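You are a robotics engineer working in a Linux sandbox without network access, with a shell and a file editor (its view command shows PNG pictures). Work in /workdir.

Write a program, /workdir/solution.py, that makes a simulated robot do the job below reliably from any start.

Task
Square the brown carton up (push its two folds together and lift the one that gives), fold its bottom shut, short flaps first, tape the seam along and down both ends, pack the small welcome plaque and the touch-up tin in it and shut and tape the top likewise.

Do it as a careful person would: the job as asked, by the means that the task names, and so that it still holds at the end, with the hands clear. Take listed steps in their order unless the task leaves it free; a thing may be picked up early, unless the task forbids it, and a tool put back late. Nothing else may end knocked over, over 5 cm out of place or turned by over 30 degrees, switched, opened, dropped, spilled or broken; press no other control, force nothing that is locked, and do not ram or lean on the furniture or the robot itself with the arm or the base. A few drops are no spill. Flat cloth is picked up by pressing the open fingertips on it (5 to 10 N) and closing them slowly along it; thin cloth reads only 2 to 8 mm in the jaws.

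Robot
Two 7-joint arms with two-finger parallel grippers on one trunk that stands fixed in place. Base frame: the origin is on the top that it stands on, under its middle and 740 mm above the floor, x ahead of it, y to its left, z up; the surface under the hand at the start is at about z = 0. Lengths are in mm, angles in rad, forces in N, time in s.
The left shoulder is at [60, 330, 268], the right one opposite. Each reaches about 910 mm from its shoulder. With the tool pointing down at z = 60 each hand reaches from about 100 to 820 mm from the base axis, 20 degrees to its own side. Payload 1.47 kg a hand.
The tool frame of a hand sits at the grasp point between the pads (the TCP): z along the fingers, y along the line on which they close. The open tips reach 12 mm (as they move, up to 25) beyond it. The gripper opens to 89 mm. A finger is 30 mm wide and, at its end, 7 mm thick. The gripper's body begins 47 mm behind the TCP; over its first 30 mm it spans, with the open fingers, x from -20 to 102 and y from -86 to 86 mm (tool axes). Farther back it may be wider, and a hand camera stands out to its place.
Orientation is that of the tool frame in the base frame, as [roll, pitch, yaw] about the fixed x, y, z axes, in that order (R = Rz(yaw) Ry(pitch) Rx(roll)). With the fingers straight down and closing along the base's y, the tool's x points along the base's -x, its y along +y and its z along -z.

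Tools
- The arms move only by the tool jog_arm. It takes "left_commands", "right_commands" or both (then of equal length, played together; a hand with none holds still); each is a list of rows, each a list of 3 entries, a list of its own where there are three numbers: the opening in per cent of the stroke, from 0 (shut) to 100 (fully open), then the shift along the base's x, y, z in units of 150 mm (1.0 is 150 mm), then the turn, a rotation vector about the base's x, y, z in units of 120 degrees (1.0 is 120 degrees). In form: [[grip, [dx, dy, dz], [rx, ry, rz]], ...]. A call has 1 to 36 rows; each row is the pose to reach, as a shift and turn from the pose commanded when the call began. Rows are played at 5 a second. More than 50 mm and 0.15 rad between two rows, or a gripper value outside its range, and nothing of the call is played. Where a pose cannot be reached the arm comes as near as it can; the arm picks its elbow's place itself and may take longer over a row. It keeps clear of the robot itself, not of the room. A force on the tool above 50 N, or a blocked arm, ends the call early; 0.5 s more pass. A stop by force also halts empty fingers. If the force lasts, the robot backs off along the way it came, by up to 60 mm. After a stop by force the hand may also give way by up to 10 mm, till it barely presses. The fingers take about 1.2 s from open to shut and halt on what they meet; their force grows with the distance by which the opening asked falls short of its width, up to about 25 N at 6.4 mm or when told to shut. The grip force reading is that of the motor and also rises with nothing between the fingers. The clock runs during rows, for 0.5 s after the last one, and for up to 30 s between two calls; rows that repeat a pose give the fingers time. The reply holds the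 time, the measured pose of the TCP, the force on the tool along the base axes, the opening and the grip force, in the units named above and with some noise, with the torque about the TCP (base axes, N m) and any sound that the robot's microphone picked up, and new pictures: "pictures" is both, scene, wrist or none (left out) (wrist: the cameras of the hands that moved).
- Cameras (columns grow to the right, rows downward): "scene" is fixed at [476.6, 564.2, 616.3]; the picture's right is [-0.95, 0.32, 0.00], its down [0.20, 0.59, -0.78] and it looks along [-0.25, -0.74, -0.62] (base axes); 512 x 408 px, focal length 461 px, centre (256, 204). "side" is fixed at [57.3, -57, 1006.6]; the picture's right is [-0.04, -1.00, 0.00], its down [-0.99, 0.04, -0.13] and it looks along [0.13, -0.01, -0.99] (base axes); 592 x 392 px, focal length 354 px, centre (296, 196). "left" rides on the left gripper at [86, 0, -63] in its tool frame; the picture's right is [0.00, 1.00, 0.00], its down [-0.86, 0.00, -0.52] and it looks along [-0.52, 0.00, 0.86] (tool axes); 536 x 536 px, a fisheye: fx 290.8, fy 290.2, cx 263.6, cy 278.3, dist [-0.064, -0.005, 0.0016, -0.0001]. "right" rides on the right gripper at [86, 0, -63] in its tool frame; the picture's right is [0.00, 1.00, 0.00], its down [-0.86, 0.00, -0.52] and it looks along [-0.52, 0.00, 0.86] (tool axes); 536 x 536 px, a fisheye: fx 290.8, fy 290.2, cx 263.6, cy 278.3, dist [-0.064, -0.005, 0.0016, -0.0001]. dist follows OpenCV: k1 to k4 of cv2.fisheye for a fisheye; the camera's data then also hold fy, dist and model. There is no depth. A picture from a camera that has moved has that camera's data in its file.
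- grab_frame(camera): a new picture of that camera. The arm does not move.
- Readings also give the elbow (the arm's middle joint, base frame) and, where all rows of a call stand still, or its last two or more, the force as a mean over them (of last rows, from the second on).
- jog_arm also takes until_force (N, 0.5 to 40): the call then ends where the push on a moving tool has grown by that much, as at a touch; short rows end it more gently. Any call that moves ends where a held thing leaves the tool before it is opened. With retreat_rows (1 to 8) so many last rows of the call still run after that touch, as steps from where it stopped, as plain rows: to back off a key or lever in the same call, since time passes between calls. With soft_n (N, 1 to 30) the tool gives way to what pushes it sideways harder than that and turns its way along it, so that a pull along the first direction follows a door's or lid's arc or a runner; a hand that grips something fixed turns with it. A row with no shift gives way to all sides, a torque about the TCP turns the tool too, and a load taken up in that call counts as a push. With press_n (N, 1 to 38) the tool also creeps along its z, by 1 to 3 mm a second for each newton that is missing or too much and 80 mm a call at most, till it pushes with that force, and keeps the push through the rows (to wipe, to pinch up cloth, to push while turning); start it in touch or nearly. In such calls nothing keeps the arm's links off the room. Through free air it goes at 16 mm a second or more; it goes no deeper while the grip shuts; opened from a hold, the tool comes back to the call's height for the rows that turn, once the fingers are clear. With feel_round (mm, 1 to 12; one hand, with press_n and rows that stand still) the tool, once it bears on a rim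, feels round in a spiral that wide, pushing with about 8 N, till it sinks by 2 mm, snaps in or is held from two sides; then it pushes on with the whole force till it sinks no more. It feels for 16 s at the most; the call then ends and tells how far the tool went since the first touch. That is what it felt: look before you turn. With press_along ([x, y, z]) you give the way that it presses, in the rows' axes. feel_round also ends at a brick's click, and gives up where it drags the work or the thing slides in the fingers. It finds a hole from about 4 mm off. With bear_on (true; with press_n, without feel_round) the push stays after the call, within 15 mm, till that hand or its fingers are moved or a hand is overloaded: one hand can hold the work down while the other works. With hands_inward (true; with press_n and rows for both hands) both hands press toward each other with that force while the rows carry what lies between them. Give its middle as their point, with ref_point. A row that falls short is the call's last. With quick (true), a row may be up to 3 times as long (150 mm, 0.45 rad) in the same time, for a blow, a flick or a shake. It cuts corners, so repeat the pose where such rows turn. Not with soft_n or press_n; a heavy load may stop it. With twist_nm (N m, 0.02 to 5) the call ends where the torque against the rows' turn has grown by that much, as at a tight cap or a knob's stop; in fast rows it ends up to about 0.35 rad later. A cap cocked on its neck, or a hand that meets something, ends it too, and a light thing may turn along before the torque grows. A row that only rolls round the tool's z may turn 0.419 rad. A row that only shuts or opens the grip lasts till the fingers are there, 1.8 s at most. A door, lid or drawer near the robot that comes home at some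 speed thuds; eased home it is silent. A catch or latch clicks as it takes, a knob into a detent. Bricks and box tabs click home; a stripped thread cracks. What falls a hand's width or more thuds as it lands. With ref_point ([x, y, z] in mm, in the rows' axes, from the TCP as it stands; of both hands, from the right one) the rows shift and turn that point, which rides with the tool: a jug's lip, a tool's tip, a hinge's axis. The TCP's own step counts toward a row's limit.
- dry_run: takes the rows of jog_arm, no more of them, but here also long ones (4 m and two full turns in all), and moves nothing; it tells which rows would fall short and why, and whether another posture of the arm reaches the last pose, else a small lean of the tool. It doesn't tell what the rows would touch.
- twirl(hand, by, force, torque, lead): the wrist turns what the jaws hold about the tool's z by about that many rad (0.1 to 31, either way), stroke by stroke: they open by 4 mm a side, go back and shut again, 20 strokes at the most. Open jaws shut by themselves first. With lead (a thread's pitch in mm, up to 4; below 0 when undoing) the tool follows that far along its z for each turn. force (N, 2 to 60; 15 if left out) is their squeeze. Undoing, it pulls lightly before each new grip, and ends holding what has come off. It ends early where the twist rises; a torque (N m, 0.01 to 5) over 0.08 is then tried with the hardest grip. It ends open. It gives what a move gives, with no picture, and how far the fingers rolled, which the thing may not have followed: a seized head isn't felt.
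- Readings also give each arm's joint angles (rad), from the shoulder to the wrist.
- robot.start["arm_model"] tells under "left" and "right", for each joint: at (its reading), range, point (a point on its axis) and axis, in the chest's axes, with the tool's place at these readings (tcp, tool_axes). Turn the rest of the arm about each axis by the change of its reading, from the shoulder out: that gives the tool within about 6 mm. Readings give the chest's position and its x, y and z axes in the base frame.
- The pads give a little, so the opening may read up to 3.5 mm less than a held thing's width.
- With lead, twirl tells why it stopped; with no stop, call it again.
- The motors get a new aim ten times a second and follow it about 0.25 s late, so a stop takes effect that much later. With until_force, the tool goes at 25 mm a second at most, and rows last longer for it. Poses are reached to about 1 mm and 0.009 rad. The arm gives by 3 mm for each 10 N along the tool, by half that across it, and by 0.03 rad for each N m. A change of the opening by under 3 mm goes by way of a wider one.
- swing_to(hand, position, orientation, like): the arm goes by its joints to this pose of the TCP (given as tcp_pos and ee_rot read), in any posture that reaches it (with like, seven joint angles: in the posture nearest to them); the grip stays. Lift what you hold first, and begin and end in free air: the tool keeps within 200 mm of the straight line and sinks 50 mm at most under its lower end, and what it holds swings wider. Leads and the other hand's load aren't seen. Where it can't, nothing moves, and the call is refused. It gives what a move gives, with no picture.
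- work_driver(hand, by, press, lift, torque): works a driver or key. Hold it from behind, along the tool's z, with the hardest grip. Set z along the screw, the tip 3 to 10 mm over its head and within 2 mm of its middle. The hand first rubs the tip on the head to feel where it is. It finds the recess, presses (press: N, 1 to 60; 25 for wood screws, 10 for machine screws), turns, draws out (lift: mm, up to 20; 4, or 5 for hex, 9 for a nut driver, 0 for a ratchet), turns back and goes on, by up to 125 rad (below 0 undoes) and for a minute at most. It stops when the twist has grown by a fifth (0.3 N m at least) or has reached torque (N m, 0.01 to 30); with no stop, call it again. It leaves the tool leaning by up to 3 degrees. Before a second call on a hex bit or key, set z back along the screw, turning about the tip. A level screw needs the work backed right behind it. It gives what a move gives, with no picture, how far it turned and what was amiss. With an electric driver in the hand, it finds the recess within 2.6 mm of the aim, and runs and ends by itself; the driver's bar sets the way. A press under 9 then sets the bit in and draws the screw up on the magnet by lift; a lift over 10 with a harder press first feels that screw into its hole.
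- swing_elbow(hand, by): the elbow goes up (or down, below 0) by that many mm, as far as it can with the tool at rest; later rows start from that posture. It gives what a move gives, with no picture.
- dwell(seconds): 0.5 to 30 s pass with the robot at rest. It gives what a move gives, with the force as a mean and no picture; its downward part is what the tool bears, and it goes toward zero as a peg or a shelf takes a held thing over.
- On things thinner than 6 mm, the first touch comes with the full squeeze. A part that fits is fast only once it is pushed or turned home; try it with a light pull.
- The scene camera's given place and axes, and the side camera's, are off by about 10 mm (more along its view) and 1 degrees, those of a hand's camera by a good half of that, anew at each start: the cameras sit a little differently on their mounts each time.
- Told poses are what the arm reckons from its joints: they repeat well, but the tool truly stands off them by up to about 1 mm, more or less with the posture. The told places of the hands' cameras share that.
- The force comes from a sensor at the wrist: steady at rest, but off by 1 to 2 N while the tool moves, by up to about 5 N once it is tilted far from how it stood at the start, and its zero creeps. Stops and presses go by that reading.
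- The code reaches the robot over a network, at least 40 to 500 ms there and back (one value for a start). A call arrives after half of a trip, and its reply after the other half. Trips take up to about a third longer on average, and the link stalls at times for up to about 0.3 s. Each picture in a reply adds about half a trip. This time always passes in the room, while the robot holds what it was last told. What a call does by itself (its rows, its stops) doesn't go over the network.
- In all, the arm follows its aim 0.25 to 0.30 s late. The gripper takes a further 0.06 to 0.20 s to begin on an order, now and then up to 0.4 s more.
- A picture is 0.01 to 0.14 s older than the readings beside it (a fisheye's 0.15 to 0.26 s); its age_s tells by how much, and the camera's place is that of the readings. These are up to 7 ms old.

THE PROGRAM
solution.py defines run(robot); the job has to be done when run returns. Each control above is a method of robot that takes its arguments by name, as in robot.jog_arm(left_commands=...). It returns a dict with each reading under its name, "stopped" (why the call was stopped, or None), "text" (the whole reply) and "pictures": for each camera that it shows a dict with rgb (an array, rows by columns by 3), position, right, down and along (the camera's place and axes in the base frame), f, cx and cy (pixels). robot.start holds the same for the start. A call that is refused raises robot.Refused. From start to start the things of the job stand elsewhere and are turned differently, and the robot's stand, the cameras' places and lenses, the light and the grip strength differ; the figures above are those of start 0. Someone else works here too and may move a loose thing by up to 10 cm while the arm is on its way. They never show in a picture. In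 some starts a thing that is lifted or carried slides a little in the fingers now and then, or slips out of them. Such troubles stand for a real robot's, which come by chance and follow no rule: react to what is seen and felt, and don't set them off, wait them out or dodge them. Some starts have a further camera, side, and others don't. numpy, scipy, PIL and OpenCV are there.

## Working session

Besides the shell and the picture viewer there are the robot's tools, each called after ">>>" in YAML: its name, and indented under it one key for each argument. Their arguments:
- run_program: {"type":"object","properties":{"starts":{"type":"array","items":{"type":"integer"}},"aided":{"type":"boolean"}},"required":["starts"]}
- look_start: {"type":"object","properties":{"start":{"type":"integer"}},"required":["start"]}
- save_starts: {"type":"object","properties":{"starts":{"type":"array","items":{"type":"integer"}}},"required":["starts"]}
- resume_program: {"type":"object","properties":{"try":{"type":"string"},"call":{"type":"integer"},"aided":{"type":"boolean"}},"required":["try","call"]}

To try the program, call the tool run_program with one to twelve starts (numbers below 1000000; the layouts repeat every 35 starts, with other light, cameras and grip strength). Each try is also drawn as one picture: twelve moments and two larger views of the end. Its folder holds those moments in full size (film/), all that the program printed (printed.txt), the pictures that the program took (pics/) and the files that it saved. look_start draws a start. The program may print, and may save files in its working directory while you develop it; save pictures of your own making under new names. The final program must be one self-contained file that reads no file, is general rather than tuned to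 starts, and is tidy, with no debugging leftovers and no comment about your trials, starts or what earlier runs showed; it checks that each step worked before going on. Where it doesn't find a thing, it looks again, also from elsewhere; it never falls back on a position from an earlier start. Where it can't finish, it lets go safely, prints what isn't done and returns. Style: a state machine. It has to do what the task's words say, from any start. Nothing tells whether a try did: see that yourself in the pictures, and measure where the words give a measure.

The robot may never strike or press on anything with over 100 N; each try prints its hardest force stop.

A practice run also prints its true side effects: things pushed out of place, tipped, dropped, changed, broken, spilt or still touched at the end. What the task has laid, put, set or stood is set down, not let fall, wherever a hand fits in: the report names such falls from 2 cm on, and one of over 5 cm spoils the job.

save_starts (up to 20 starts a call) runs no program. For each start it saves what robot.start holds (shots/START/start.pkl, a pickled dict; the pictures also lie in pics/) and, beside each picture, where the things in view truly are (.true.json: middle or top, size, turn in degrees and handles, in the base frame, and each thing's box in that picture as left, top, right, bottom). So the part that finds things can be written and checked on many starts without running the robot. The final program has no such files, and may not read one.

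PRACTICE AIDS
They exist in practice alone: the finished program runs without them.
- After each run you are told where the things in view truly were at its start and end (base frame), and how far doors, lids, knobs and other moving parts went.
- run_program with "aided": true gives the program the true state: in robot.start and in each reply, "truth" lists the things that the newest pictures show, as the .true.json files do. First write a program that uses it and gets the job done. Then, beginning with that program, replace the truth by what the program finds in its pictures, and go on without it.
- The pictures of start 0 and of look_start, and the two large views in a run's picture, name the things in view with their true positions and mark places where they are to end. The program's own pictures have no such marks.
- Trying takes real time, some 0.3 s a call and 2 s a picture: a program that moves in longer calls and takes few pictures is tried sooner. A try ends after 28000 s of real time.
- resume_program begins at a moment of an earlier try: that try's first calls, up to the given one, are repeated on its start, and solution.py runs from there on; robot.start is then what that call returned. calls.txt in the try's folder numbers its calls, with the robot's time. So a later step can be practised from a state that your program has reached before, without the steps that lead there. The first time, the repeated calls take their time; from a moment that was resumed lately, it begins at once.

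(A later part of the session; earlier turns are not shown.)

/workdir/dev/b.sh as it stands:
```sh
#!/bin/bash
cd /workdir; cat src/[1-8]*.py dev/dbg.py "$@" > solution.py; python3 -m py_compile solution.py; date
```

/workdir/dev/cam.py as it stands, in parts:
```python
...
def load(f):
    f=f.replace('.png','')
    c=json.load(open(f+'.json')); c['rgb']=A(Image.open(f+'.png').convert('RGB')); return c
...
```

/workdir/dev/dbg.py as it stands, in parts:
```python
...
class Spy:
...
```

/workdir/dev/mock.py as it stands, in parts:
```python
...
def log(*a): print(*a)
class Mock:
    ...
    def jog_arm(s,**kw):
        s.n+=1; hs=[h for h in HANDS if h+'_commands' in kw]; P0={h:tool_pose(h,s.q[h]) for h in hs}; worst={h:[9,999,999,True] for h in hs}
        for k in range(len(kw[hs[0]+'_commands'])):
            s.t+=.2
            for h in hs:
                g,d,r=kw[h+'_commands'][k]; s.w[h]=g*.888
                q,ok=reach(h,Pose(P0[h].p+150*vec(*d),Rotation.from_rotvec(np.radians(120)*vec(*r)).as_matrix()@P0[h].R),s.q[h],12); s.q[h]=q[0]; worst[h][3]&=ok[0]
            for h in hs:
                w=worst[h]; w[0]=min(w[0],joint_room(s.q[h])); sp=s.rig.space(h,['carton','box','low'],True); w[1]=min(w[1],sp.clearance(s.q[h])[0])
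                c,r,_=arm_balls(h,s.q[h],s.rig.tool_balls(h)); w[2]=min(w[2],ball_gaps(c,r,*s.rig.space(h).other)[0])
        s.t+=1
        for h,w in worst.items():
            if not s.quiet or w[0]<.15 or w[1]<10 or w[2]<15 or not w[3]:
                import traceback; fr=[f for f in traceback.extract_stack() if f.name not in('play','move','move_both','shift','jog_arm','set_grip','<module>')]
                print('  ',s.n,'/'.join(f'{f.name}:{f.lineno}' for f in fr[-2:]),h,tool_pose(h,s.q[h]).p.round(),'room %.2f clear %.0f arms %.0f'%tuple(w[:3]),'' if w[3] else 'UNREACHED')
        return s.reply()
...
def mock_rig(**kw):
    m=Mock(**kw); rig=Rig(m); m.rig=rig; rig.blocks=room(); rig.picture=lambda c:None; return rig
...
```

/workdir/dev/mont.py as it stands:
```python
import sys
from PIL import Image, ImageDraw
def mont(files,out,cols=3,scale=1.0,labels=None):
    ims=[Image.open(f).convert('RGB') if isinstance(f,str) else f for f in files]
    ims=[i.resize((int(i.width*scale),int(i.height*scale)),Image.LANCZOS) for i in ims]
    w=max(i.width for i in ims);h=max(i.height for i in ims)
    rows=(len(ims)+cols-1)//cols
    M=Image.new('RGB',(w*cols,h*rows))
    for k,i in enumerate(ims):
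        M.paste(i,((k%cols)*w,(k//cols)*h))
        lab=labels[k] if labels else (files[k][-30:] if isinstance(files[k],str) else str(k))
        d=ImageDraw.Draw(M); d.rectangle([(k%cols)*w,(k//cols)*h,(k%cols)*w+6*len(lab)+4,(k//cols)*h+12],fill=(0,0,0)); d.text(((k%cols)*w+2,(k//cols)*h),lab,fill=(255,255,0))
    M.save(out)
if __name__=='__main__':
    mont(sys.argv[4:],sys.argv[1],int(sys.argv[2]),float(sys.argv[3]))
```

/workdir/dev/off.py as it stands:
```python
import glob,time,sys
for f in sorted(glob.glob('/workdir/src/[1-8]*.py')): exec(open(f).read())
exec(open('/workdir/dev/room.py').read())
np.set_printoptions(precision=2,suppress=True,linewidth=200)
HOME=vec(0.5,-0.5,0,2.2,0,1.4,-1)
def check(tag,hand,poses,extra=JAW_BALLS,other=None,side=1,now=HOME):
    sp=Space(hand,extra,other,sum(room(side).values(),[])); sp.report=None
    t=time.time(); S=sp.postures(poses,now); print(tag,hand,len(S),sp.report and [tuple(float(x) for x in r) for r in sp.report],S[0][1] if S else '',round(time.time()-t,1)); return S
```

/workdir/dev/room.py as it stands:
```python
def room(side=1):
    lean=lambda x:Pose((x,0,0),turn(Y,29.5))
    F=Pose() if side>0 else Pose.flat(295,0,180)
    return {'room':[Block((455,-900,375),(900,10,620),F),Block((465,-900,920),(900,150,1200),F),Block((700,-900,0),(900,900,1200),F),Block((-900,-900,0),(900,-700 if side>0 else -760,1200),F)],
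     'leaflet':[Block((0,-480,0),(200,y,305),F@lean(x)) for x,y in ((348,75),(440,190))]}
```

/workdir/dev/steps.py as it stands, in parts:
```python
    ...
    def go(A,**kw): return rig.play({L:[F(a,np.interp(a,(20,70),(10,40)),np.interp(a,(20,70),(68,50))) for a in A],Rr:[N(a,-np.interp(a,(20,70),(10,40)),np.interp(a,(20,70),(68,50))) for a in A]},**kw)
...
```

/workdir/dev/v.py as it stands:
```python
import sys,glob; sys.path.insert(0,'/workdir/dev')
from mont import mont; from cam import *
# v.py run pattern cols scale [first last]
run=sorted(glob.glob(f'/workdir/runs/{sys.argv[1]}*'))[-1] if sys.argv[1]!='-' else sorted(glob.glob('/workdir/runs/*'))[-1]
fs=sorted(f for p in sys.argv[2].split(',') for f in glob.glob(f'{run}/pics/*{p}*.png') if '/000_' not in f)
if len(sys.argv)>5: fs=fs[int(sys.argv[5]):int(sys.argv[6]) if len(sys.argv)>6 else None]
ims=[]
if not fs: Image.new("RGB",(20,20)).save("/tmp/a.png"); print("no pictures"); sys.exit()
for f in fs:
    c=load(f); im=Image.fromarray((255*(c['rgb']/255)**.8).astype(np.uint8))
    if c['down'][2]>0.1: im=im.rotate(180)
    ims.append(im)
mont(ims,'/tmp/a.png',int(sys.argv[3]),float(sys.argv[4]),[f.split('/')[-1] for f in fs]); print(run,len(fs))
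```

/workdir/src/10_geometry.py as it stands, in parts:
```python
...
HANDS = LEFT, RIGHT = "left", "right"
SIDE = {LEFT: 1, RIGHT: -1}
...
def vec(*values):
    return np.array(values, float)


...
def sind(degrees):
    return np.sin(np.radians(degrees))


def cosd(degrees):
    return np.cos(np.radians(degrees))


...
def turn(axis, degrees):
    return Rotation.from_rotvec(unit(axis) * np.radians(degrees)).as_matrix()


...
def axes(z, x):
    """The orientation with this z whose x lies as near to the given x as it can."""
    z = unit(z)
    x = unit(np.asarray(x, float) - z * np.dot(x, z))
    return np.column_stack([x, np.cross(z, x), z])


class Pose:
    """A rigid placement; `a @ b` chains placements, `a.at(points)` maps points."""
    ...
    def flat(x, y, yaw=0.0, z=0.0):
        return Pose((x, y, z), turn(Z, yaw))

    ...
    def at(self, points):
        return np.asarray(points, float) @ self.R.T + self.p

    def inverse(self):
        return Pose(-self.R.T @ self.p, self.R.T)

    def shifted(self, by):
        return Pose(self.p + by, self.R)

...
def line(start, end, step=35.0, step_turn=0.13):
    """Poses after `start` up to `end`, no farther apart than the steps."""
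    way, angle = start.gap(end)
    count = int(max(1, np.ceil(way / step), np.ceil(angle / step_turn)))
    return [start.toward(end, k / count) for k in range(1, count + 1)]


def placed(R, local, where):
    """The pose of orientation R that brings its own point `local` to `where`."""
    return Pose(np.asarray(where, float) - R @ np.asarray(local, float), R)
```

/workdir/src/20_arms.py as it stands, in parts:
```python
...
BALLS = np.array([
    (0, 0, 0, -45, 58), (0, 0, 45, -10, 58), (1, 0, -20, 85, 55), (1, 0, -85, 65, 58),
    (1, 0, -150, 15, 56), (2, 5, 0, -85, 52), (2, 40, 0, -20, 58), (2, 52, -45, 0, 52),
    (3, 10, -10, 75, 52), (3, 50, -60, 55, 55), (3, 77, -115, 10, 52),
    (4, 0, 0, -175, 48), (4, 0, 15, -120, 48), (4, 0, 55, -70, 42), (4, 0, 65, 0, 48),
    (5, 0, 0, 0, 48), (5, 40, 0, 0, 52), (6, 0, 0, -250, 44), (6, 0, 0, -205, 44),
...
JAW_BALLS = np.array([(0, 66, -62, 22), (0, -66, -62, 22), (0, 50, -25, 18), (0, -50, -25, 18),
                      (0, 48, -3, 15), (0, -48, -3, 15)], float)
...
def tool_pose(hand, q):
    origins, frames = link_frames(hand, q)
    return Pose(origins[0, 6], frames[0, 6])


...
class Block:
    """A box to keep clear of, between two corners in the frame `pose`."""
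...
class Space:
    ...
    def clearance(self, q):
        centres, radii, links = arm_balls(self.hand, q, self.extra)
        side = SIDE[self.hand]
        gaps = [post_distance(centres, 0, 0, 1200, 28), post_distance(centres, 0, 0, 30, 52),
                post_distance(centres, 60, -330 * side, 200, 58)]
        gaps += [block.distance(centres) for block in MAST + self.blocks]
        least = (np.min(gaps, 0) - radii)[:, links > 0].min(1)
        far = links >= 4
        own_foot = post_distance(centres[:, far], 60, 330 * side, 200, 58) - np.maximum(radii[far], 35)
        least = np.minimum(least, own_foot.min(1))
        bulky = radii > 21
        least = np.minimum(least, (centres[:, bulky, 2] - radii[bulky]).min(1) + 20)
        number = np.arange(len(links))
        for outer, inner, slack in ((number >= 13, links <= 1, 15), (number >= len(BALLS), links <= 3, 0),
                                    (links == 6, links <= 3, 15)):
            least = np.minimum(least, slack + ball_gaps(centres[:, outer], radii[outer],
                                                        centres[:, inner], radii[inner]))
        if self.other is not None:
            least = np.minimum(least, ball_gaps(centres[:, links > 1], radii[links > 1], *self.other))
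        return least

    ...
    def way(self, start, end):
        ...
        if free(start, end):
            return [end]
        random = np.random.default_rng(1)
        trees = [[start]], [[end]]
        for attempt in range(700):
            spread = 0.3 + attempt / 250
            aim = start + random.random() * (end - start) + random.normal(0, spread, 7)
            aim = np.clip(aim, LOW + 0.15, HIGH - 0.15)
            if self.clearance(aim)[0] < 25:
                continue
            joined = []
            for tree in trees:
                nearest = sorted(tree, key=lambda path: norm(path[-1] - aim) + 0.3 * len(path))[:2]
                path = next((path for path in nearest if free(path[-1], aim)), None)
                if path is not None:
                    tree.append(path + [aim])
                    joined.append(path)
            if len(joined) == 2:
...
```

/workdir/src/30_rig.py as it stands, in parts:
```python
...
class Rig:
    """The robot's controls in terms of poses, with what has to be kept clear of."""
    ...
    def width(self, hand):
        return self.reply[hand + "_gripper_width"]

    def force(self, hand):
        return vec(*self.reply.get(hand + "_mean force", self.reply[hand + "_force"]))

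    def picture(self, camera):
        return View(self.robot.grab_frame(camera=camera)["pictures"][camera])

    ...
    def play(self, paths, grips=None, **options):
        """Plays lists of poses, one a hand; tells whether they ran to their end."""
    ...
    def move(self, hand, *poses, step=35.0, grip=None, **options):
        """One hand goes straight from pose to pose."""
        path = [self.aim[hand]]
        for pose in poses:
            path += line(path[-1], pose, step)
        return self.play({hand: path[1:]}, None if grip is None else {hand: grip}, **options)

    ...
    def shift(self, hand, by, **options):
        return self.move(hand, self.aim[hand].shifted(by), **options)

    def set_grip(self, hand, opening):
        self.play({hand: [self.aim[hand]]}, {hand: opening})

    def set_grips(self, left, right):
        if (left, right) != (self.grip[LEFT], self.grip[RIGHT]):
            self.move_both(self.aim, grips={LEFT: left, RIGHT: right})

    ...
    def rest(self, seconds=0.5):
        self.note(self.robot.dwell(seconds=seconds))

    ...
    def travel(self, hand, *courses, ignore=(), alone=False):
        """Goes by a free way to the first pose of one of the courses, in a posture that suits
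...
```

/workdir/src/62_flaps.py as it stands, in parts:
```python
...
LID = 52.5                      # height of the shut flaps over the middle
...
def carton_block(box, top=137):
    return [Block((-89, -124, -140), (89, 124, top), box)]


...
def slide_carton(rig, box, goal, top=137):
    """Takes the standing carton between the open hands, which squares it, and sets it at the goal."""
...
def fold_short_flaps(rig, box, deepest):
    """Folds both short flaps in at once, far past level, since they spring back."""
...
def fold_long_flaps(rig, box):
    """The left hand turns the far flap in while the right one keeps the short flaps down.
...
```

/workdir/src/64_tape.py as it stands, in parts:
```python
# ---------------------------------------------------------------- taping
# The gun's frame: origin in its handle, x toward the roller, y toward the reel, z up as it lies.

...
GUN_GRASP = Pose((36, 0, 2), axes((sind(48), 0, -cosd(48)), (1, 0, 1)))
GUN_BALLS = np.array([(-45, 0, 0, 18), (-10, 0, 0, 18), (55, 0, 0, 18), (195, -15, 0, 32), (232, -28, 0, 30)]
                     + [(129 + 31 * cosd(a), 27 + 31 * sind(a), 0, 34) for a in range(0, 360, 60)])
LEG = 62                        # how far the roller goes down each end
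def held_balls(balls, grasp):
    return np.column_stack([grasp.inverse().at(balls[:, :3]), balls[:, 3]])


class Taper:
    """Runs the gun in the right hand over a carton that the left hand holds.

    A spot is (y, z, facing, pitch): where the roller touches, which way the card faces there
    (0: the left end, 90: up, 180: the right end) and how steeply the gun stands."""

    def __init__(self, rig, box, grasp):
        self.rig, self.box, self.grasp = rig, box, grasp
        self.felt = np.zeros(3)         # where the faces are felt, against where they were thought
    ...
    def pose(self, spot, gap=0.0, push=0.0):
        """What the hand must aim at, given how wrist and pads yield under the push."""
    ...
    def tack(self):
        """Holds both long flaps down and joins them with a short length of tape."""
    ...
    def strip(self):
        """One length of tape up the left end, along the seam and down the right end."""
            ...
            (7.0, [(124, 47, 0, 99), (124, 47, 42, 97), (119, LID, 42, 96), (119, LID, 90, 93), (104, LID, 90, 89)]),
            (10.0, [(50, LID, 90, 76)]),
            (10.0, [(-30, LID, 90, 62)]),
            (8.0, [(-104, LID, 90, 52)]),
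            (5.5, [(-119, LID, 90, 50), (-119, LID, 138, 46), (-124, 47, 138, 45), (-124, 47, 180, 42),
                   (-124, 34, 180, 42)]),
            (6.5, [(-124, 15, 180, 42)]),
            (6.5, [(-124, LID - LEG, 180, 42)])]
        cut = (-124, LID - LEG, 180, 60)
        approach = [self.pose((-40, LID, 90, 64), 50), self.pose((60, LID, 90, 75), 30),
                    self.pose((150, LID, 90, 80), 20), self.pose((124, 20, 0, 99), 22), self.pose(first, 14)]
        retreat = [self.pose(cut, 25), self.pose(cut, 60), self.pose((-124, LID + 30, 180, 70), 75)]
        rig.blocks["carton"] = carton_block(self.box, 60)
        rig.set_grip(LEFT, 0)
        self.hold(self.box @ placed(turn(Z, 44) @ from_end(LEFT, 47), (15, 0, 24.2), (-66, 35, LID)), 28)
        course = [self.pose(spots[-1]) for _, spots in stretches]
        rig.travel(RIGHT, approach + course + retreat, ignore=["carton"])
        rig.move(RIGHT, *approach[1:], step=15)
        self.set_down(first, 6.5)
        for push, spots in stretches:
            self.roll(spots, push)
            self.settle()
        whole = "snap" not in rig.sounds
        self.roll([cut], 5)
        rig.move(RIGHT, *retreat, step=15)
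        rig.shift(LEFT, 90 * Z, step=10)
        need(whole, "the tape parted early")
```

```bash
cd /workdir && python3 -c "
from PIL import Image
import glob
fs=sorted(glob.glob('runs/038_start5/film/*'))
for f in fs[-4:]: print(f,Image.open(f).size)
print(Image.open('runs/038_start5/film.png').size)
"
```

```text
runs/038_start5/film/08_408s.png (640, 400)
runs/038_start5/film/09_408s.png (640, 400)
runs/038_start5/film/10_408s.png (640, 400)
runs/038_start5/film/11_408s.png (640, 400)
(1280, 1000)
```

View /workdir/runs/038_start5/film.png

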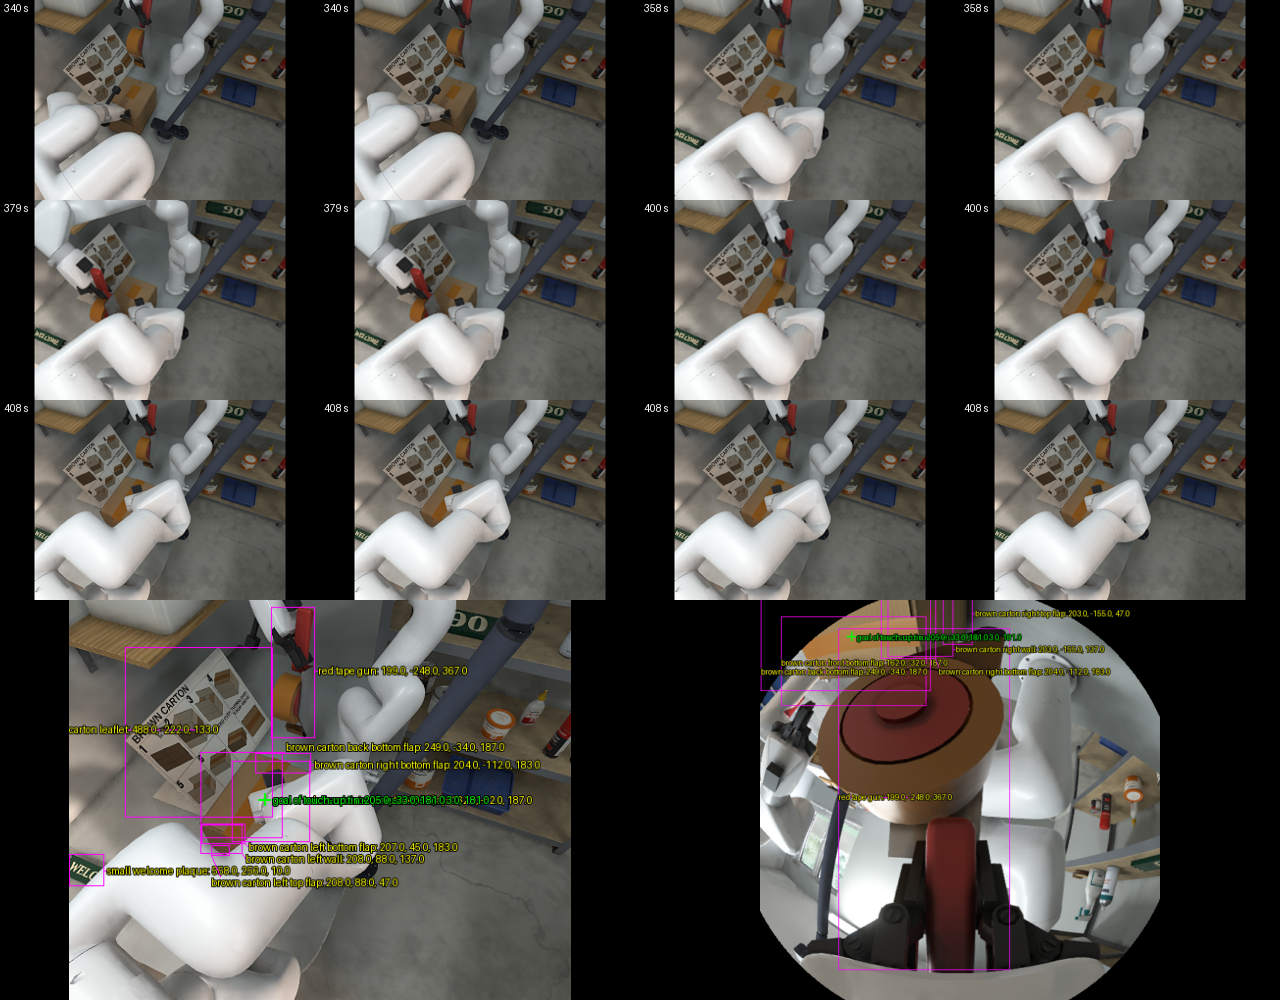

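```bash
cd /workdir && python3 -c "
from PIL import Image
import numpy as np
a=Image.open('runs/038_start5/pics/223_right.png').crop((190,410,500,536)).resize((930,378),Image.BICUBIC)
b=Image.open('runs/038_start5/pics/224_scene.png').crop((110,150,236,276)).resize((378,378),Image.BICUBIC)
c=Image.new('RGB',(1308,378)); c.paste(a,(0,0)); c.paste(b,(930,0))
Image.fromarray((255*(np.array(c)/255)**.7).astype('uint8')).save('/tmp/a.png')
"
```

```text
(no output)
```

View /tmp/a.png

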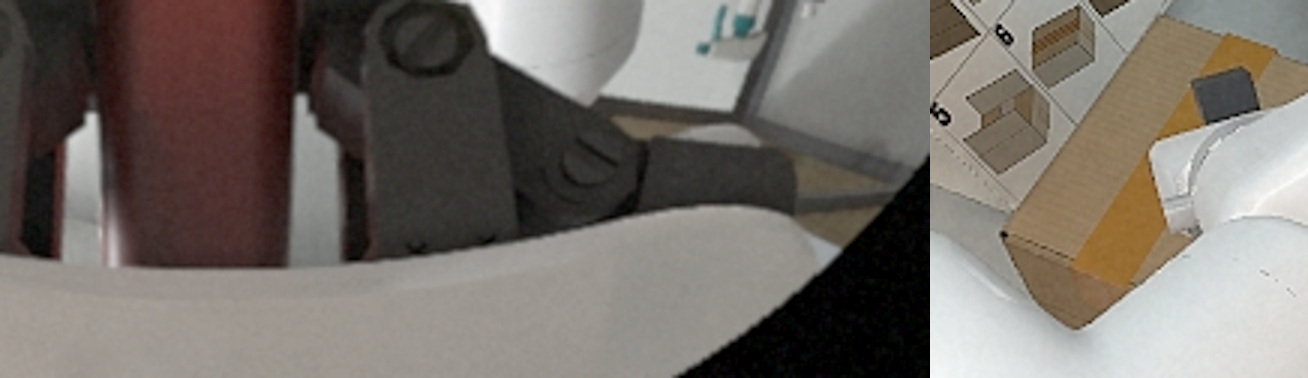

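```bash
cd /workdir && python3 -c "
from PIL import Image
import numpy as np
a=Image.open('runs/038_start5/pics/223_right.png').rotate(180).crop((190,410,500,536)).resize((775,315),Image.BICUBIC)
Image.fromarray((255*(np.array(a)/255)**.7).astype('uint8')).save('/tmp/a.png')
"
```

```text
(no output)
```

View /tmp/a.png

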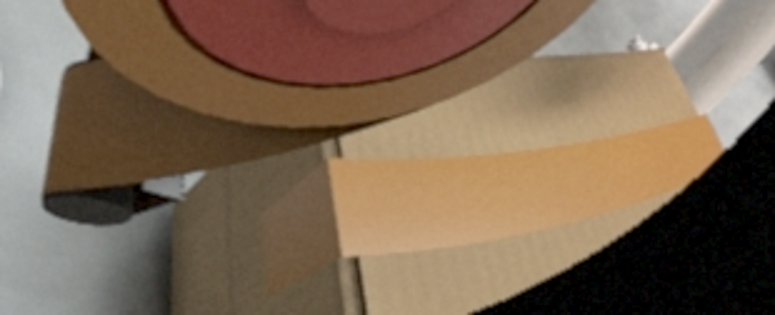

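```bash
cd /workdir && python3 - <<'E'
s=open('src/64_tape.py').read()
s=s.replace("cut = (-124, LID - LEG, 180, 60)","cut = (-124, LID - LEG, 180, 55)").replace("self.roll([cut], 5)","self.roll([cut], 4)")
open('src/64_tape.py','w').write(s)
E
cat > src/61_turn.py <<'E'
# ---------------------------------------------------------------- turning the carton over
# A hold is (x, y, z, yaw, roll, lean, gap): the point between the hands and the carton's heading,
# how the hands are rolled about its length and lean on its ends, and their distance from those.

BENCH = 245                     # how far ahead both hands can roll freely
SQUEEZE = -3


def holding(hand, hold):
    x, y, z, yaw, roll, lean, gap = hold
    R = turn(Y, roll) @ axes((0, -SIDE[hand] * cosd(lean), -sind(lean)), Z)
    return Pose.flat(x, y, yaw, z) @ placed(R, (0, 0, 23.2), SIDE[hand] * (124 + gap + 15 * abs(sind(lean))) * Y)


def carry(rig, holds, step):
    way = []
    for start, end in zip(holds, holds[1:]):
        count = max(len(line(holding(hand, start), holding(hand, end), step, 0.1)) for hand in HANDS)
        way += list(np.linspace(start, end, count + 1)[1:])
    return rig.play({hand: [holding(hand, hold) for hold in way] for hand in HANDS})


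def roll_carton(rig, places):
    """Takes the carton between the fingertips, carries it through these holds and lets go."""
    holds = [(*places[0], 25)] + [(*place, SQUEEZE) for place in places] + [(*places[-1], 25)]
    rig.set_grips(50, 50)
    for hand in HANDS:
        rig.travel(hand, [holding(hand, hold) for hold in holds], ignore=["carton"], alone=True)
    before = rig.force(LEFT) - rig.force(RIGHT)
    held = carry(rig, holds[:2], 5) and (rig.force(LEFT) - rig.force(RIGHT) - before)[1] > 7
    if not held:
        carry(rig, holds[1::-1], 5)
    need(held, "the hands do not feel the carton between them")
    need(carry(rig, holds[1:-2], 20) and carry(rig, holds[-3:-1], 8), "the carton was stopped on its way")
    carry(rig, holds[-2:], 5)


def stand_carton(rig, tube):
    """From lying on its side to standing bottom up."""
    roll_carton(rig, [(*tube.p, tube.yaw, 225, -15), (BENCH - 13, 10, 175, 0, 225, -15),
                      (BENCH - 10, 0, 180, 0, 270, -15), (BENCH, 0, 170, 0, 315, -15),
                      (BENCH, 0, 137, 0, 315, -15)])


def flip_carton(rig, box):
    """From bottom up to upright."""
    roll_carton(rig, [(*box.p[:2], 120, box.yaw, 235, -15), (BENCH, 0, 200, 0, 235, -15),
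                      (BENCH + 10, 0, 220, 0, 190, -7.5), (BENCH + 10, 0, 220, 0, 145, 0),
                      (BENCH + 10, 0, 220, 0, 100, 7.5), (BENCH, 0, 200, 0, 55, 15),
                      (BENCH, 0, 100, 0, 55, 15), (BENCH, 0, 69, 0, 55, 15)])


E
cat > dev/e3.py <<'E'
GUNAT=Pose.flat(74,-599,0,29)
def take(rig):
    rig.set_grip(RIGHT,56); T=GUNAT@GUN_GRASP
    rig.travel(RIGHT,[T.shifted(90*Z),T]); rig.move(RIGHT,T,step=20); rig.set_grip(RIGHT,0); rig.shift(RIGHT,120*Z,step=15)
    rig.load[RIGHT]=held_balls(GUN_BALLS,GUN_GRASP)
def back(rig):
    T=GUNAT@GUN_GRASP
    rig.travel(RIGHT,[T.shifted(110*Z),T.shifted(15*Z)]); rig.move(RIGHT,T.shifted(30*Z),step=20); rig.picture('right'); rig.move(RIGHT,T,step=5); rig.set_grip(RIGHT,56); rig.shift(RIGHT,90*Z,step=15)
    rig.load[RIGHT]=np.zeros((0,4)); rig.picture('right'); log(true_thing(rig,'red tape gun').p,true_thing(rig,'red tape gun').yaw)
def run(robot):
    rig=begin(robot); del rig.blocks['low']; rig.grip[RIGHT]=0; rig.load[RIGHT]=held_balls(GUN_BALLS,GUN_GRASP)
    B=true_box(rig.reply); rig.blocks['carton']=carton_block(B,60)
    back(rig); G=Pose.flat(245,0,0,137)
    log('SLIDE'); slide_carton(rig,B,G,60); rig.picture('scene'); rig.rest()
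    log('FLIP'); flip_carton(rig,true_box(rig.reply)); rig.picture('scene'); rig.rest()
E
cat > /tmp/t.py <<'E'
exec(open('/workdir/dev/mock.py').read()); exec(open('/workdir/dev/e3.py').read())
Bs=[Pose.flat(245,0,0,137),Pose.flat(205,-35,-2,137)]
true_box=lambda r:Bs.pop()
true_thing=lambda r,n:Pose()
def begin(r): rig=mock_rig(qL=(-.5,-.5,0,2.2,0,1.4,1)); rig.blocks['low']=[]; return rig
Rig.bear=lambda *a,**k:True; Taper.settle=lambda *a:None
def need(*a): pass
run(None)
E
cat > dev/begin.py <<'E'
def begin(robot):
    rig=Rig(Spy(robot)); rig.blocks=room(); rig.blocks['low']=[Block((-100,-900,-10),(900,900,50))]; return rig
E
python3 /tmp/t.py; dev/b.sh dev/room.py dev/begin.py dev/e3.py
```

```text
[0. 0. 0.] 0.0
SLIDE
FLIP
   32 roll_carton:34/carry:20 left [250. 147. 204.] room 0.14 clear 34 arms 274 
   32 roll_carton:34/carry:20 right [ 250. -147.  204.] room 0.14 clear 34 arms 274 
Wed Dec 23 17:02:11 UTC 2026
```

>>> resume_program:
  try: "038_start5"
  call: 177
  aided: true

```text
start 5: the program ran to its end; ended at 503 s after 46 calls; force stops 1, the hardest at 50 N; side effects: none; picture: runs/039_start5/film.png
truly, at the start (base frame, mm): brown carton middle [148.0, -137.0, 2.0], turned -90.0 degrees; small welcome plaque middle [69.0, 184.0, 10.0], turned -168.0 degrees; brown carton inside top [103.0, -137.0, 89.0], turned -90.0 degrees; touch-up tin middle [134.0, 91.0, 23.0], turned 104.0 degrees; carton leaflet middle [488.0, -222.0, 133.0], turned -90.0 degrees; brown carton back top flap middle [242.0, -307.0, 12.0], turned to 0.0 degrees (shut 90.0, open 0.0); brown carton left top flap middle [238.0, -102.0, 9.0], turned to 0.0 degrees (shut 90.0, open 0.0); brown carton front top flap middle [242.0, -137.0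, 2.0], turned to 0.0 degrees (shut 90.0, open 0.0); red tape gun middle [168.0, -582.0, 29.0], turned 0.0 degrees; brown carton back wall middle [148.0, -307.0, 12.0], turned to 178.0 degrees (shut 90.0, open 0.0); brown carton left wall middle [148.0, -102.0, 9.0], turned to 2.0 degrees (shut 90.0, open 0.0)
truly, at the end (base frame, mm): brown carton middle [330.0, -1.0, 52.0], turned -91.0 degrees; small welcome plaque middle [558.0, 256.0, 10.0], turned 180.0 degrees; brown carton inside top [243.0, 0.0, 8.0], turned -91.0 degrees; touch-up tin middle [410.0, 275.0, 23.0], turned 45.0 degrees; brown carton right wall middle [242.0, -122.0, 52.0], turned to 89.9 degrees (shut 90.0, open 0.0); brown carton left wall middle [245.0, 122.0, 52.0], turned to 89.9 degrees (shut 90.0, open 0.0); brown carton right top flap middle [242.0, -122.0, 142.0], turned to 0.0 degrees (shut 90.0, open 0.0); brown carton left top flap middle [245.0, 122.0, 142.0], turned to 0.0 degrees (shut 90.0, open 0.0); brown carton right bottom flap middle [242.0, -79.0, 6.0], turned to 89.9 degrees (shut 90.0, open 0.0); brown carton left bottom flap middle [244.0, 79.0, 6.0], turned to 89.9 degrees (shut 90.0, open 0.0); brown carton front bottom flap middle [287.0, 0.0, 2.0], turned to 90.2 degrees (shut 90.0, open 0.0); brown carton back bottom flap middle [200.0, 1.0, 2.0], turned to 90.0 degrees (shut 90.0, open 0.0); brown carton back wall middle [157.0, 1.0, 52.0], turned to 90.1 degrees (shut 90.0, open 0.0); brown carton front top flap middle [329.0, -1.0, 146.0], turned to 1.1 degrees (shut 90.0, open 0.0); brown carton back top flap middle [157.0, 1.0, 146.0], turned to 0.5 degrees (shut 90.0, open 0.0); carton leaflet middle [488.0, -222.0, 133.0], turned -90.0 degrees
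truly, parts that move: brown carton back top flap turns from 90 (shut) to 0 (open) degrees: 0 at the start, 0 to 0.5 on the way, 0.5 at the end; brown carton left top flap turns from 90 (shut) to 0 (open) degrees: 0 at the start, 0 to 0 on the way, 0 at the end; brown carton front top flap turns from 90 (shut) to 0 (open) degrees: 0 at the start, 0 to 1.9 on the way, 1.1 at the end; brown carton back wall turns from 90 (shut) to 0 (open) degrees: 178 at the start, 90.1 to 178 on the way, 90.1 at the end; brown carton left wall turns from 90 (shut) to 0 (open) degrees: 2 at the start, 2 to 89.9 on the way, 89.9 at the end; brown carton left bottom flap turns from 90 (shut) to 0 (open) degrees: 89.9 at the start, 89.9 to 90 on the way, 89.9 at the end; brown carton back bottom flap turns from 90 (shut) to 0 (open) degrees: 90.2 at the start, 90 to 90.2 on the way, 90 at the end; brown carton front bottom flap turns from 90 (shut) to 0 (open) degrees: 90.2 at the start, 90.2 to 90.3 on the way, 90.2 at the end
```

```bash
cd /workdir && python3 dev/l.py | cut -c1-200;  python3 dev/v.py - right,scene 4 .7
```

```text
17:05 039_start5 calls 222
178 swing 410.1 R[142,-556,324] F[-0.2,0.8,-4.8] w22 W=90 bB=90 fB=90 lB=90 rB=90 K[206,-34,137] p90 y-1
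180 414.0 R[109,-599,61] F[-0.2,0.6,-4.4] w22 
181 pic right 
182 416.6 R[110,-599,31] F[0.0,0.6,-4.2] w22 
183 418.3 R[110,-599,31] w50 
184 420.4 R[110,-599,121] w50 
185 pic right 
[ 74. -598. 29.] 0.0
SLIDE
186 423.1 L[136,8,295] w89 R[110,-599,121] w89 
197 447.8 L[209,134,163] w89 R[202,-202,164] w89 
198 449.8 L[208,110,164] F[-0.3,6.9,0.3] w89 R[203,-176,163] F[-0.2,-7.0,0.2] w89 W=90 bB=90 fB=90 lB=90 rB=90 K[206,-33,137] p90 y-1
199 452.5 L[245,143,164] F[-0.9,7.0,-0.6] w89 R[245,-142,163] F[0.0,-6.8,0.0] w89 W=90 bB=90 fB=90 lB=90 rB=90 K[245,0,137] p90 y-0
200 454.2 L[245,168,164] w89 R[245,-168,164] w89 
201 455.7 L[245,178,234] w89 R[245,-178,234] w89 
202 pic scene 
203 dwell 457.5 L[245,178,234] w89 R[245,-178,234] w89 
FLIP
204 459.4 L[245,178,234] w44 R[245,-178,234] w44 
207 swing_to REFUSED it found no way there; nothing moved
213 swing 480.0 R[311,-549,65] w49 !! stopped (right hand): the force on the tool passed its limit at 50 N (the readings are from after the stop); the commanded pose is now the measured one
216 486.1 L[250,150,123] F[-1.1,6.9,-0.9] w45 R[249,-150,123] F[-0.4,-6.8,0.7] w45 W=90 bB=90 fB=90 lB=90 rB=90 K[246,0,137] p90 y-0
217 494.2 L[253,150,205] F[-1.0,8.1,-0.5] w45 R[251,-150,205] F[-0.1,-7.3,-0.4] w45 W=90 bB=90 fB=90 lB=90 rB=90 K[245,0,185] p-85 y-1
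218 496.3 L[252,150,103] F[-0.9,6.7,-0.7] w45 R[250,-150,103] F[-0.4,-5.7,-0.5] w45 W=90 bB=90 fB=90 lB=90 rB=90 K[245,0,83] p-91 y-1
219 498.0 L[252,150,72] F[-0.3,6.8,1.1] w45 R[250,-150,72] F[-0.2,-5.9,1.1] w45 W=90 bB=90 fB=90 lB=90 rB=90 K[245,0,52] p-90 y-1
220 500.9 L[250,176,73] w44 R[250,-175,72] w44 W=90 bB=90 fB=90 lB=90 rB=90 K[243,0,52] p-90 y-1
221 pic scene 
222 dwell 502.7 L[250,176,73] w44 R[250,-175,72] w44 W=90 bB=90 fB=90 lB=90 rB=90 K[244,0,52] p-90 y-1
/workdir/runs/039_start5 4
```

View /tmp/a.png

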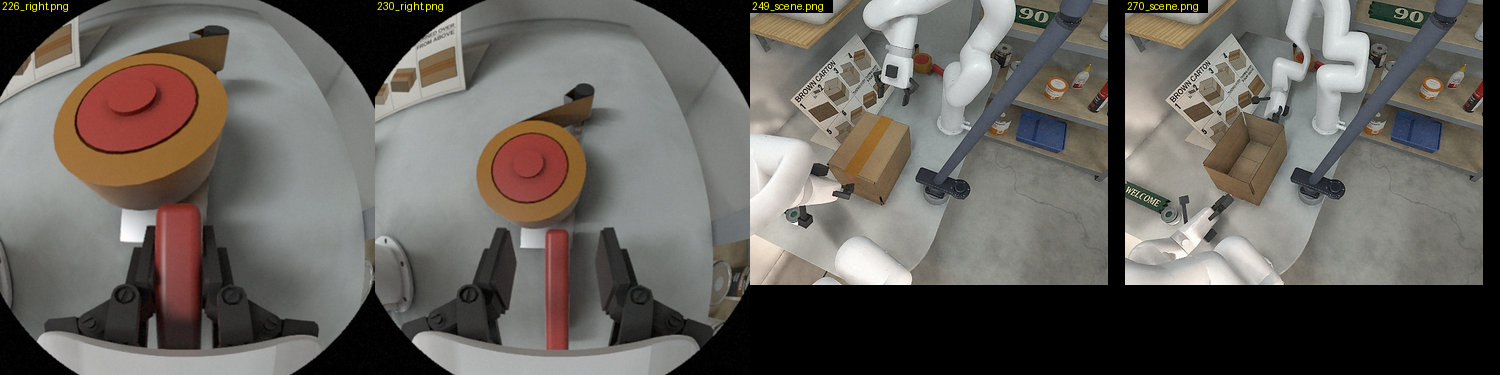

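```bash
cd /workdir && cat > src/58_things.py <<'E'
# ---------------------------------------------------------------- picking and placing
# A loose thing's frame: origin on the table under its middle (the gun: its handle), x along it.

PLAQUE, TIN, GUN = "plaque", "tin", "tape gun"
WIDTH = {PLAQUE: 52, TIN: 51, GUN: 23}
OUTLINE = {PLAQUE: ((-100, -26, 0), (100, 26, 19)), TIN: ((-26, -26, 0), (26, 26, 46)),
           GUN: ((-65, -48, 0), (250, 83, 62))}
HULL = {PLAQUE: np.array([(x, 0, 10, 28) for x in (-80, -40, 40, 80)], float),
        TIN: np.array([(0, 0, 23, 33)], float),
        GUN: np.array([(-45, 0, 29, 18), (-10, 0, 29, 18), (55, 0, 29, 18), (195, -15, 29, 32), (232, -28, 29, 30)]
                      + [(129 + 31 * cosd(a), 27 + 31 * sind(a), 29, 34) for a in range(0, 360, 60)])}
HOVER = 100 * Z


def from_above(height, yaw=0, offset=0, lean=0):
    """A grasp with the fingertips at this height."""
    R = turn(Z, yaw) @ turn(Y, lean) @ axes(-Z, X)
    return placed(R, (0, 0, 22), (offset, 0, height + 15 * abs(sind(lean))))


def opening(name, spare):
    return (WIDTH[name] + spare) / 0.888


def holds(rig, hand, name):
    return abs(rig.width(hand) - WIDTH[name]) < 6


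def mark(rig, name, pose):
    rig.blocks[name] = [Block(*OUTLINE[name], pose)]


def grasp_thing(rig, hand, name, pose, grasp):
    """From above the thing, goes down, grips it and lifts it."""
    target = pose @ grasp
    down = rig.move(hand, target.shifted(HOVER), target.shifted(55 * Z)) and rig.move(hand, target, until_force=9)
    if down:
        rig.set_grip(hand, 0)
        if not holds(rig, hand, name):
            rig.set_grip(hand, opening(name, 25))
    rig.shift(hand, HOVER, step=15)
    need(down and holds(rig, hand, name), f"the {name} is not in the hand")
    rig.blocks.pop(name, None)
    rig.load[hand] = np.column_stack([grasp.inverse().at(HULL[name][:, :3]), HULL[name][:, 3]])


def lower(rig, hand, target, start=25):
    """Lowers the held thing until it is borne; gives how far above the target that was."""
    rig.move(hand, target.shifted(start * Z), step=20)
    rig.move(hand, target.shifted(-4 * Z), step=4, until_force=4)
    return rig.pose(hand).p[2] - target.p[2]


def let_go(rig, hand, name, spare=20):
    rig.set_grip(hand, opening(name, spare))
    rig.load[hand] = np.zeros((0, 4))


def put_down(rig, hand, name, grasp, goals):
    """Sets the held thing on the table at the first goal that can be reached; gives that goal."""
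    goal = goals[rig.travel(hand, *[[(goal @ grasp).shifted(HOVER), goal @ grasp] for goal in goals])]
    need(holds(rig, hand, name), f"the {name} has slipped out of the hand")
    lower(rig, hand, goal @ grasp, 45)
    let_go(rig, hand, name)
    rig.shift(hand, HOVER, step=20)
    mark(rig, name, goal)
    return goal


E
cat > src/66_pack.py <<'E'
# ---------------------------------------------------------------- packing

FLOOR = -44.5                   # height of the carton's floor over its middle


def set_inside(rig, hand, name, box, grasp, x):
    """Sets the held thing on the floor of the open carton; tells whether it got there."""
    def target(side):
        return box @ Pose((x, -8 * side, FLOOR + grasp.p[2]), axes(-Z, side * Y))

    side = (1, -1)[rig.travel(hand, *[[target(side).shifted(215 * Z), target(side)] for side in (1, -1)],
                              ignore=["carton"])]
    need(holds(rig, hand, name), f"the {name} has slipped out of the hand")
    inside = lower(rig, hand, target(side), 205) < 15
    if inside:
        let_go(rig, hand, name, 9)
    rig.move(hand, target(side).shifted(215 * Z), step=20)
    return inside


def push_plaque_aside(rig, hand, box):
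    """Slides the plaque to the near wall, which frees the middle of the floor."""
    def finger(side, x, lean, height):
        return box @ placed(turn(Y, lean) @ axes(-Z, side * Y), (0, 0, 24.2), (x, -8 * side, FLOOR + height))

    def course(side):
        return [finger(side, 38, -15, 215), finger(side, 38, -15, 6), finger(side, -20, 5, 6),
                finger(side, -12, 5, 12), finger(side, -8, 5, 215)]

    rig.set_grip(hand, 0)
    poses = course((1, -1)[rig.travel(hand, course(1), course(-1), ignore=["carton"])])
    down = rig.move(hand, poses[1], until_force=5)
    rig.move(hand, *(poses[2:4] if down else poses[:1]), step=6)
    rig.move(hand, poses[4], step=20)
    need(down, "the finger does not get down beside the plaque")


E
python3 - <<'E'
s=open('src/64_tape.py').read()
a=s.index("# The gun's frame"); b=s.index("class Taper")
s=s[:a]+'''
ROLLER = vec(235, -32, 29)      # in the gun's frame
ROLLER_RADIUS = 12.5
GUN_GRASP = Pose((36, 0, 31), axes((sind(48), 0, -cosd(48)), (1, 0, 1)))
LEG = 62                        # how far the roller goes down each end


'''+s[b:]
open('src/64_tape.py','w').write(s)
s=open('src/20_arms.py').read()
s=s.replace('''            if self.clearance(aim)[0] < 25:
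''','''            if self.clearance(aim)[0] < 30 or tool_pose(self.hand, aim).p[2] < 170:
''')
s=s.replace("bulky = radii > 21","bulky = (radii > 21) & (np.arange(len(radii)) < len(BALLS) + len(JAW_BALLS))")
open('src/20_arms.py','w').write(s)
E
cat > dev/e3.py <<'E'
GUNAT=Pose.flat(74,-599,0)
def pick(rig,hand,name,T,G):
    rig.set_grip(hand,opening(name,25)); g=G[rig.travel(hand,*[[(T@g).shifted(HOVER),T@g] for g in G],ignore=[name])]
    rig.picture(hand); grasp_thing(rig,hand,name,T,g); return g
def box(rig): rig.picture('scene'); rig.rest(); return true_box(rig.reply)
def run(robot):
    rig=begin(robot); del rig.blocks['low']; B=true_box(rig.reply); rig.blocks['carton']=carton_block(B)
    P={GUN:GUNAT,PLAQUE:Pose.flat(558,256,0),TIN:Pose.flat(410,275)}
    for n,p in P.items(): mark(rig,n,p)
    log('PLAQUE'); g=pick(rig,LEFT,PLAQUE,P[PLAQUE],[from_above(4,y) for y in (0,180)]); log(set_inside(rig,LEFT,PLAQUE,B,g,0)); rig.picture('left')
    log('PUSH'); push_plaque_aside(rig,LEFT,B); rig.picture('left')
    log('TIN'); g=pick(rig,LEFT,TIN,P[TIN],[from_above(22,y) for y in range(0,360,45)]); log(set_inside(rig,LEFT,TIN,B,g,5)); rig.picture('left')
    log('SHORT'); fold_short_flaps(rig,box(rig),138)
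    log('LONG'); fold_long_flaps(rig,box(rig))
    log('SLIDE'); slide_carton(rig,box(rig),Pose.flat(205,-35,-2,52.5),118); B=box(rig)
    pick(rig,RIGHT,GUN,GUNAT,[GUN_GRASP]); t=Taper(rig,B,GUN_GRASP)
    log('TACK'); t.tack()
    log('STRIP'); t.strip(); rig.picture('right'); put_down(rig,RIGHT,GUN,GUN_GRASP,[GUNAT]); rig.picture('scene')
E
cat > /tmp/t.py <<'E'
exec(open('/workdir/dev/mock.py').read()); exec(open('/workdir/dev/e3.py').read())
Bs=[Pose.flat(205,-35,-2,52.5)]+[Pose.flat(245,0,0,52.5)]*4
true_box=lambda r:Bs.pop()
def begin(r): rig=mock_rig(qL=(-.5,-.5,0,2.2,0,1.4,1)); rig.blocks['low']=[]; return rig
Rig.bear=lambda *a,**k:True; Taper.settle=lambda *a:None
def need(*a): pass
holds=lambda *a:True
run(None)
E
python3 /tmp/t.py; dev/b.sh dev/room.py dev/begin.py dev/e3.py
```

```text
PLAQUE
   no posture left [(np.float64(1.05), -16, np.float64(0.06)), (np.float64(1.05), -16, np.float64(0.06))]
      0 [558. 256. 126.] (1.1, -16.0) alone (1.1, -16.0)
      1 [558. 256.  26.] (1.05, -16.0) alone (1.05, -16.0)
   no posture left [(np.float64(0.52), -16, np.float64(0.05)), (np.float64(0.54), -16, np.float64(0.05))]
      0 [558. 256. 126.] (0.52, -16.0) alone (0.52, -16.0)
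      1 [558. 256.  26.] (0.55, -16.0) alone (0.55, -16.0)
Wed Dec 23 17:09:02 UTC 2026Traceback (most recent call last):
  File "/tmp/t.py", line 8, in <module>
    run(None)
    ~~~^^^^^^
  File "<string>", line 10, in run
  File "<string>", line 3, in pick
  File "<string>", line 150, in travel
Trouble: the left arm finds no way to [558. 256. 126.]
```

```bash
cd /workdir && sed -i 's/(440,190)/(440,165)/' dev/room.py && python3 /tmp/t.py; dev/b.sh dev/room.py dev/begin.py dev/e3.py
```

```text
PLAQUE
   3 pick:4/grasp_thing:36 left [558. 256.  81.] room 1.07 clear 9 arms 450 
   4 pick:4/grasp_thing:36 left [558. 256.  26.] room 1.05 clear -18 arms 455 
   5 pick:4/grasp_thing:38 left [558. 256.  26.] room 1.05 clear -18 arms 455 
   6 pick:4/grasp_thing:41 left [558. 256. 126.] room 1.05 clear -4 arms 450 
True
PUSH
TIN
   25 pick:4/grasp_thing:36 left [410. 275.  44.] room 0.49 clear -27 arms 440 
   26 pick:4/grasp_thing:38 left [410. 275.  44.] room 0.49 clear -27 arms 449 
   27 pick:4/grasp_thing:41 left [410. 275. 144.] room 0.50 clear -13 arms 430 
True
SHORT
   47 fold_short_flaps:65/fold:58 right [245. -75.  89.] room 0.65 clear 64 arms 15 
   48 fold_short_flaps:66/fold:58 left [245.  89. 166.] room 0.45 clear 95 arms 8 
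   48 fold_short_flaps:66/fold:58 right [245. -89. 166.] room 0.53 clear 70 arms 13 
LONG
SLIDE
   79 run:15/slide_carton:44 right [ 200. -176.   79.] room 0.11 clear 48 arms 243 
   80 run:15/slide_carton:47 right [ 199. -203.   79.] room 0.10 clear 27 arms 245 
   81 run:15/slide_carton:48 right [ 198. -213.  149.] room 0.14 clear 18 arms 298 
   86 pick:4/grasp_thing:36 right [ 110. -599.   86.] room 0.38 clear 2 arms 342 
   87 pick:4/grasp_thing:36 right [ 110. -599.   31.] room 0.39 clear -44 arms 345 
   88 pick:4/grasp_thing:38 right [ 110. -599.   31.] room 0.42 clear -44 arms 345 
   89 pick:4/grasp_thing:41 right [ 110. -599.  131.] room 0.38 clear -39 arms 342 
TACK
STRIP
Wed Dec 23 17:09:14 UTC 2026
```

>>> resume_program:
  try: "039_start5"
  call: 222
  aided: true

```text
start 5: the program crashed; ended at 572 s after 23 calls; force stops 1, the hardest at 50 N; side effects: none; picture: runs/040_start5/film.png
truly, at the start (base frame, mm): brown carton middle [148.0, -137.0, 2.0], turned -90.0 degrees; small welcome plaque middle [69.0, 184.0, 10.0], turned -168.0 degrees; brown carton inside top [103.0, -137.0, 89.0], turned -90.0 degrees; touch-up tin middle [134.0, 91.0, 23.0], turned 104.0 degrees; carton leaflet middle [488.0, -222.0, 133.0], turned -90.0 degrees; brown carton back top flap middle [242.0, -307.0, 12.0], turned to 0.0 degrees (shut 90.0, open 0.0); brown carton left top flap middle [238.0, -102.0, 9.0], turned to 0.0 degrees (shut 90.0, open 0.0); brown carton front top flap middle [242.0, -137.0, 2.0], turned to 0.0 degrees (shut 90.0, open 0.0); red tape gun middle [168.0, -582.0, 29.0], turned 0.0 degrees; brown carton back wall middle [148.0, -307.0, 12.0], turned to 178.0 degrees (shut 90.0, open 0.0); brown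 carton left wall middle [148.0, -102.0, 9.0], turned to 2.0 degrees (shut 90.0, open 0.0)
truly, at the end (base frame, mm): brown carton middle [332.0, -1.0, 52.0], turned -90.0 degrees; small welcome plaque middle [245.0, 6.0, 17.0], turned -90.0 degrees; brown carton inside top [245.0, 0.0, 8.0], turned -90.0 degrees; touch-up tin middle [410.0, 275.0, 23.0], turned 45.0 degrees; brown carton right wall middle [244.0, -122.0, 52.0], turned to 89.9 degrees (shut 90.0, open 0.0); brown carton right top flap middle [245.0, -122.0, 142.0], turned to 0.0 degrees (shut 90.0, open 0.0); brown carton right bottom flap middle [245.0, -79.0, 6.0], turned to 89.9 degrees (shut 90.0, open 0.0); brown carton back top flap middle [158.0, 0.0, 146.0], turned to 0.5 degrees (shut 90.0, open 0.0); brown carton front top flap middle [331.0, -1.0, 146.0], turned to 1.0 degrees (shut 90.0, open 0.0); brown carton left top flap middle [245.0, 121.0, 142.0], turned to 0.0 degrees (shut 90.0, open 0.0); brown carton front bottom flap middle [288.0, 0.0, 2.0], turned to 90.2 degrees (shut 90.0, open 0.0); brown carton back bottom flap middle [201.0, 0.0, 2.0], turned to 90.0 degrees (shut 90.0, open 0.0); brown carton back wall middle [158.0, 0.0, 52.0], turned to 90.1 degrees (shut 90.0, open 0.0); brown carton left wall middle [245.0, 121.0, 52.0], turned to 89.9 degrees (shut 90.0, open 0.0); carton leaflet middle [488.0, -222.0, 133.0], turned -90.0 degrees; brown carton left bottom flap middle [245.0, 78.0, 6.0], turned to 89.9 degrees (shut 90.0, open 0.0)
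truly, parts that move: brown carton back top flap turns from 90 (shut) to 0 (open) degrees: 0 at the start, 0 to 0.5 on the way, 0.5 at the end; brown carton left top flap turns from 90 (shut) to 0 (open) degrees: 0 at the start, 0 to 0 on the way, 0 at the end; brown carton front top flap turns from 90 (shut) to 0 (open) degrees: 0 at the start, 0 to 1.5 on the way, 1 at the end; brown carton back wall turns from 90 (shut) to 0 (open) degrees: 178 at the start, 90.1 to 178 on the way, 90.1 at the end; brown carton left wall turns from 90 (shut) to 0 (open) degrees: 2 at the start, 2 to 89.9 on the way, 89.9 at the end; brown carton front bottom flap turns from 90 (shut) to 0 (open) degrees: 90.3 at the start, 90.2 to 90.3 on the way, 90.2 at the end; brown carton left bottom flap turns from 90 (shut) to 0 (open) degrees: 90 at the start, 89.9 to 90 on the way, 89.9 at the end; brown carton back bottom flap turns from 90 (shut) to 0 (open) degrees: 90.1 at the start, 90 to 90.1 on the way, 90 at the end
Traceback (most recent call last):
  File "solution.py", line 953, in run
    log('PUSH'); push_plaque_aside(rig,LEFT,B); rig.picture('left')
                 ~~~~~~~~~~~~~~~~~^^^^^^^^^^^^
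  File "solution.py", line 862, in push_plaque_aside
    need(down, "the finger does not get down beside the plaque")
    ~~~~^^^^^^^^^^^^^^^^^^^^^^^^^^^^^^^^^^^^^^^^^^^^^^^^^^^^^^^^
  File "solution.py", line 18, in need
    raise Trouble(complaint)
<run_path>.Trouble: the finger does not get down beside the plaque
```

```bash
cd /workdir && sed -i "s/\['carton','box','low'\]/['carton','box','low',PLAQUE,TIN,GUN]/" dev/mock.py; python3 dev/l.py | sed 's/W=90 bB=90 fB=90 lB=90 rB=90//' | cut -c1-170;  python3 dev/v.py - left,right,scene 6 .48
```

```text
17:12 040_start5 calls 245
PLAQUE
223 502.4 L[250,175,73] w76  K[245,-1,52] p-90 y-0
227 pic left 
228 513.5 L[558,256,82] w76  K[245,0,52] p-90 y-0
229 516.5 L[558,256,26] w76 
230 519.0 L[558,256,27] w52 
231 521.3 L[558,256,127] w52 
235 531.6 L[244,7,239] w52 
236 539.7 L[245,8,97] w52 
237 544.1 L[245,7,34] w52 !! stopped in row 17 (left hand): touch
238 546.0 L[245,7,34] w61 
239 549.1 L[245,8,249] w61 
True
240 pic left 
PUSH
241 551.6 L[245,8,249]  K[245,-1,52] p-90 y-0
243 562.8 L[276,7,46] F[-0.9,0.1,1.7] !! stopped in row 6 (left hand): touch
244 570.5 L[276,7,246] 
245 572.0 L[239,7,247] 
/workdir/runs/040_start5 2
```

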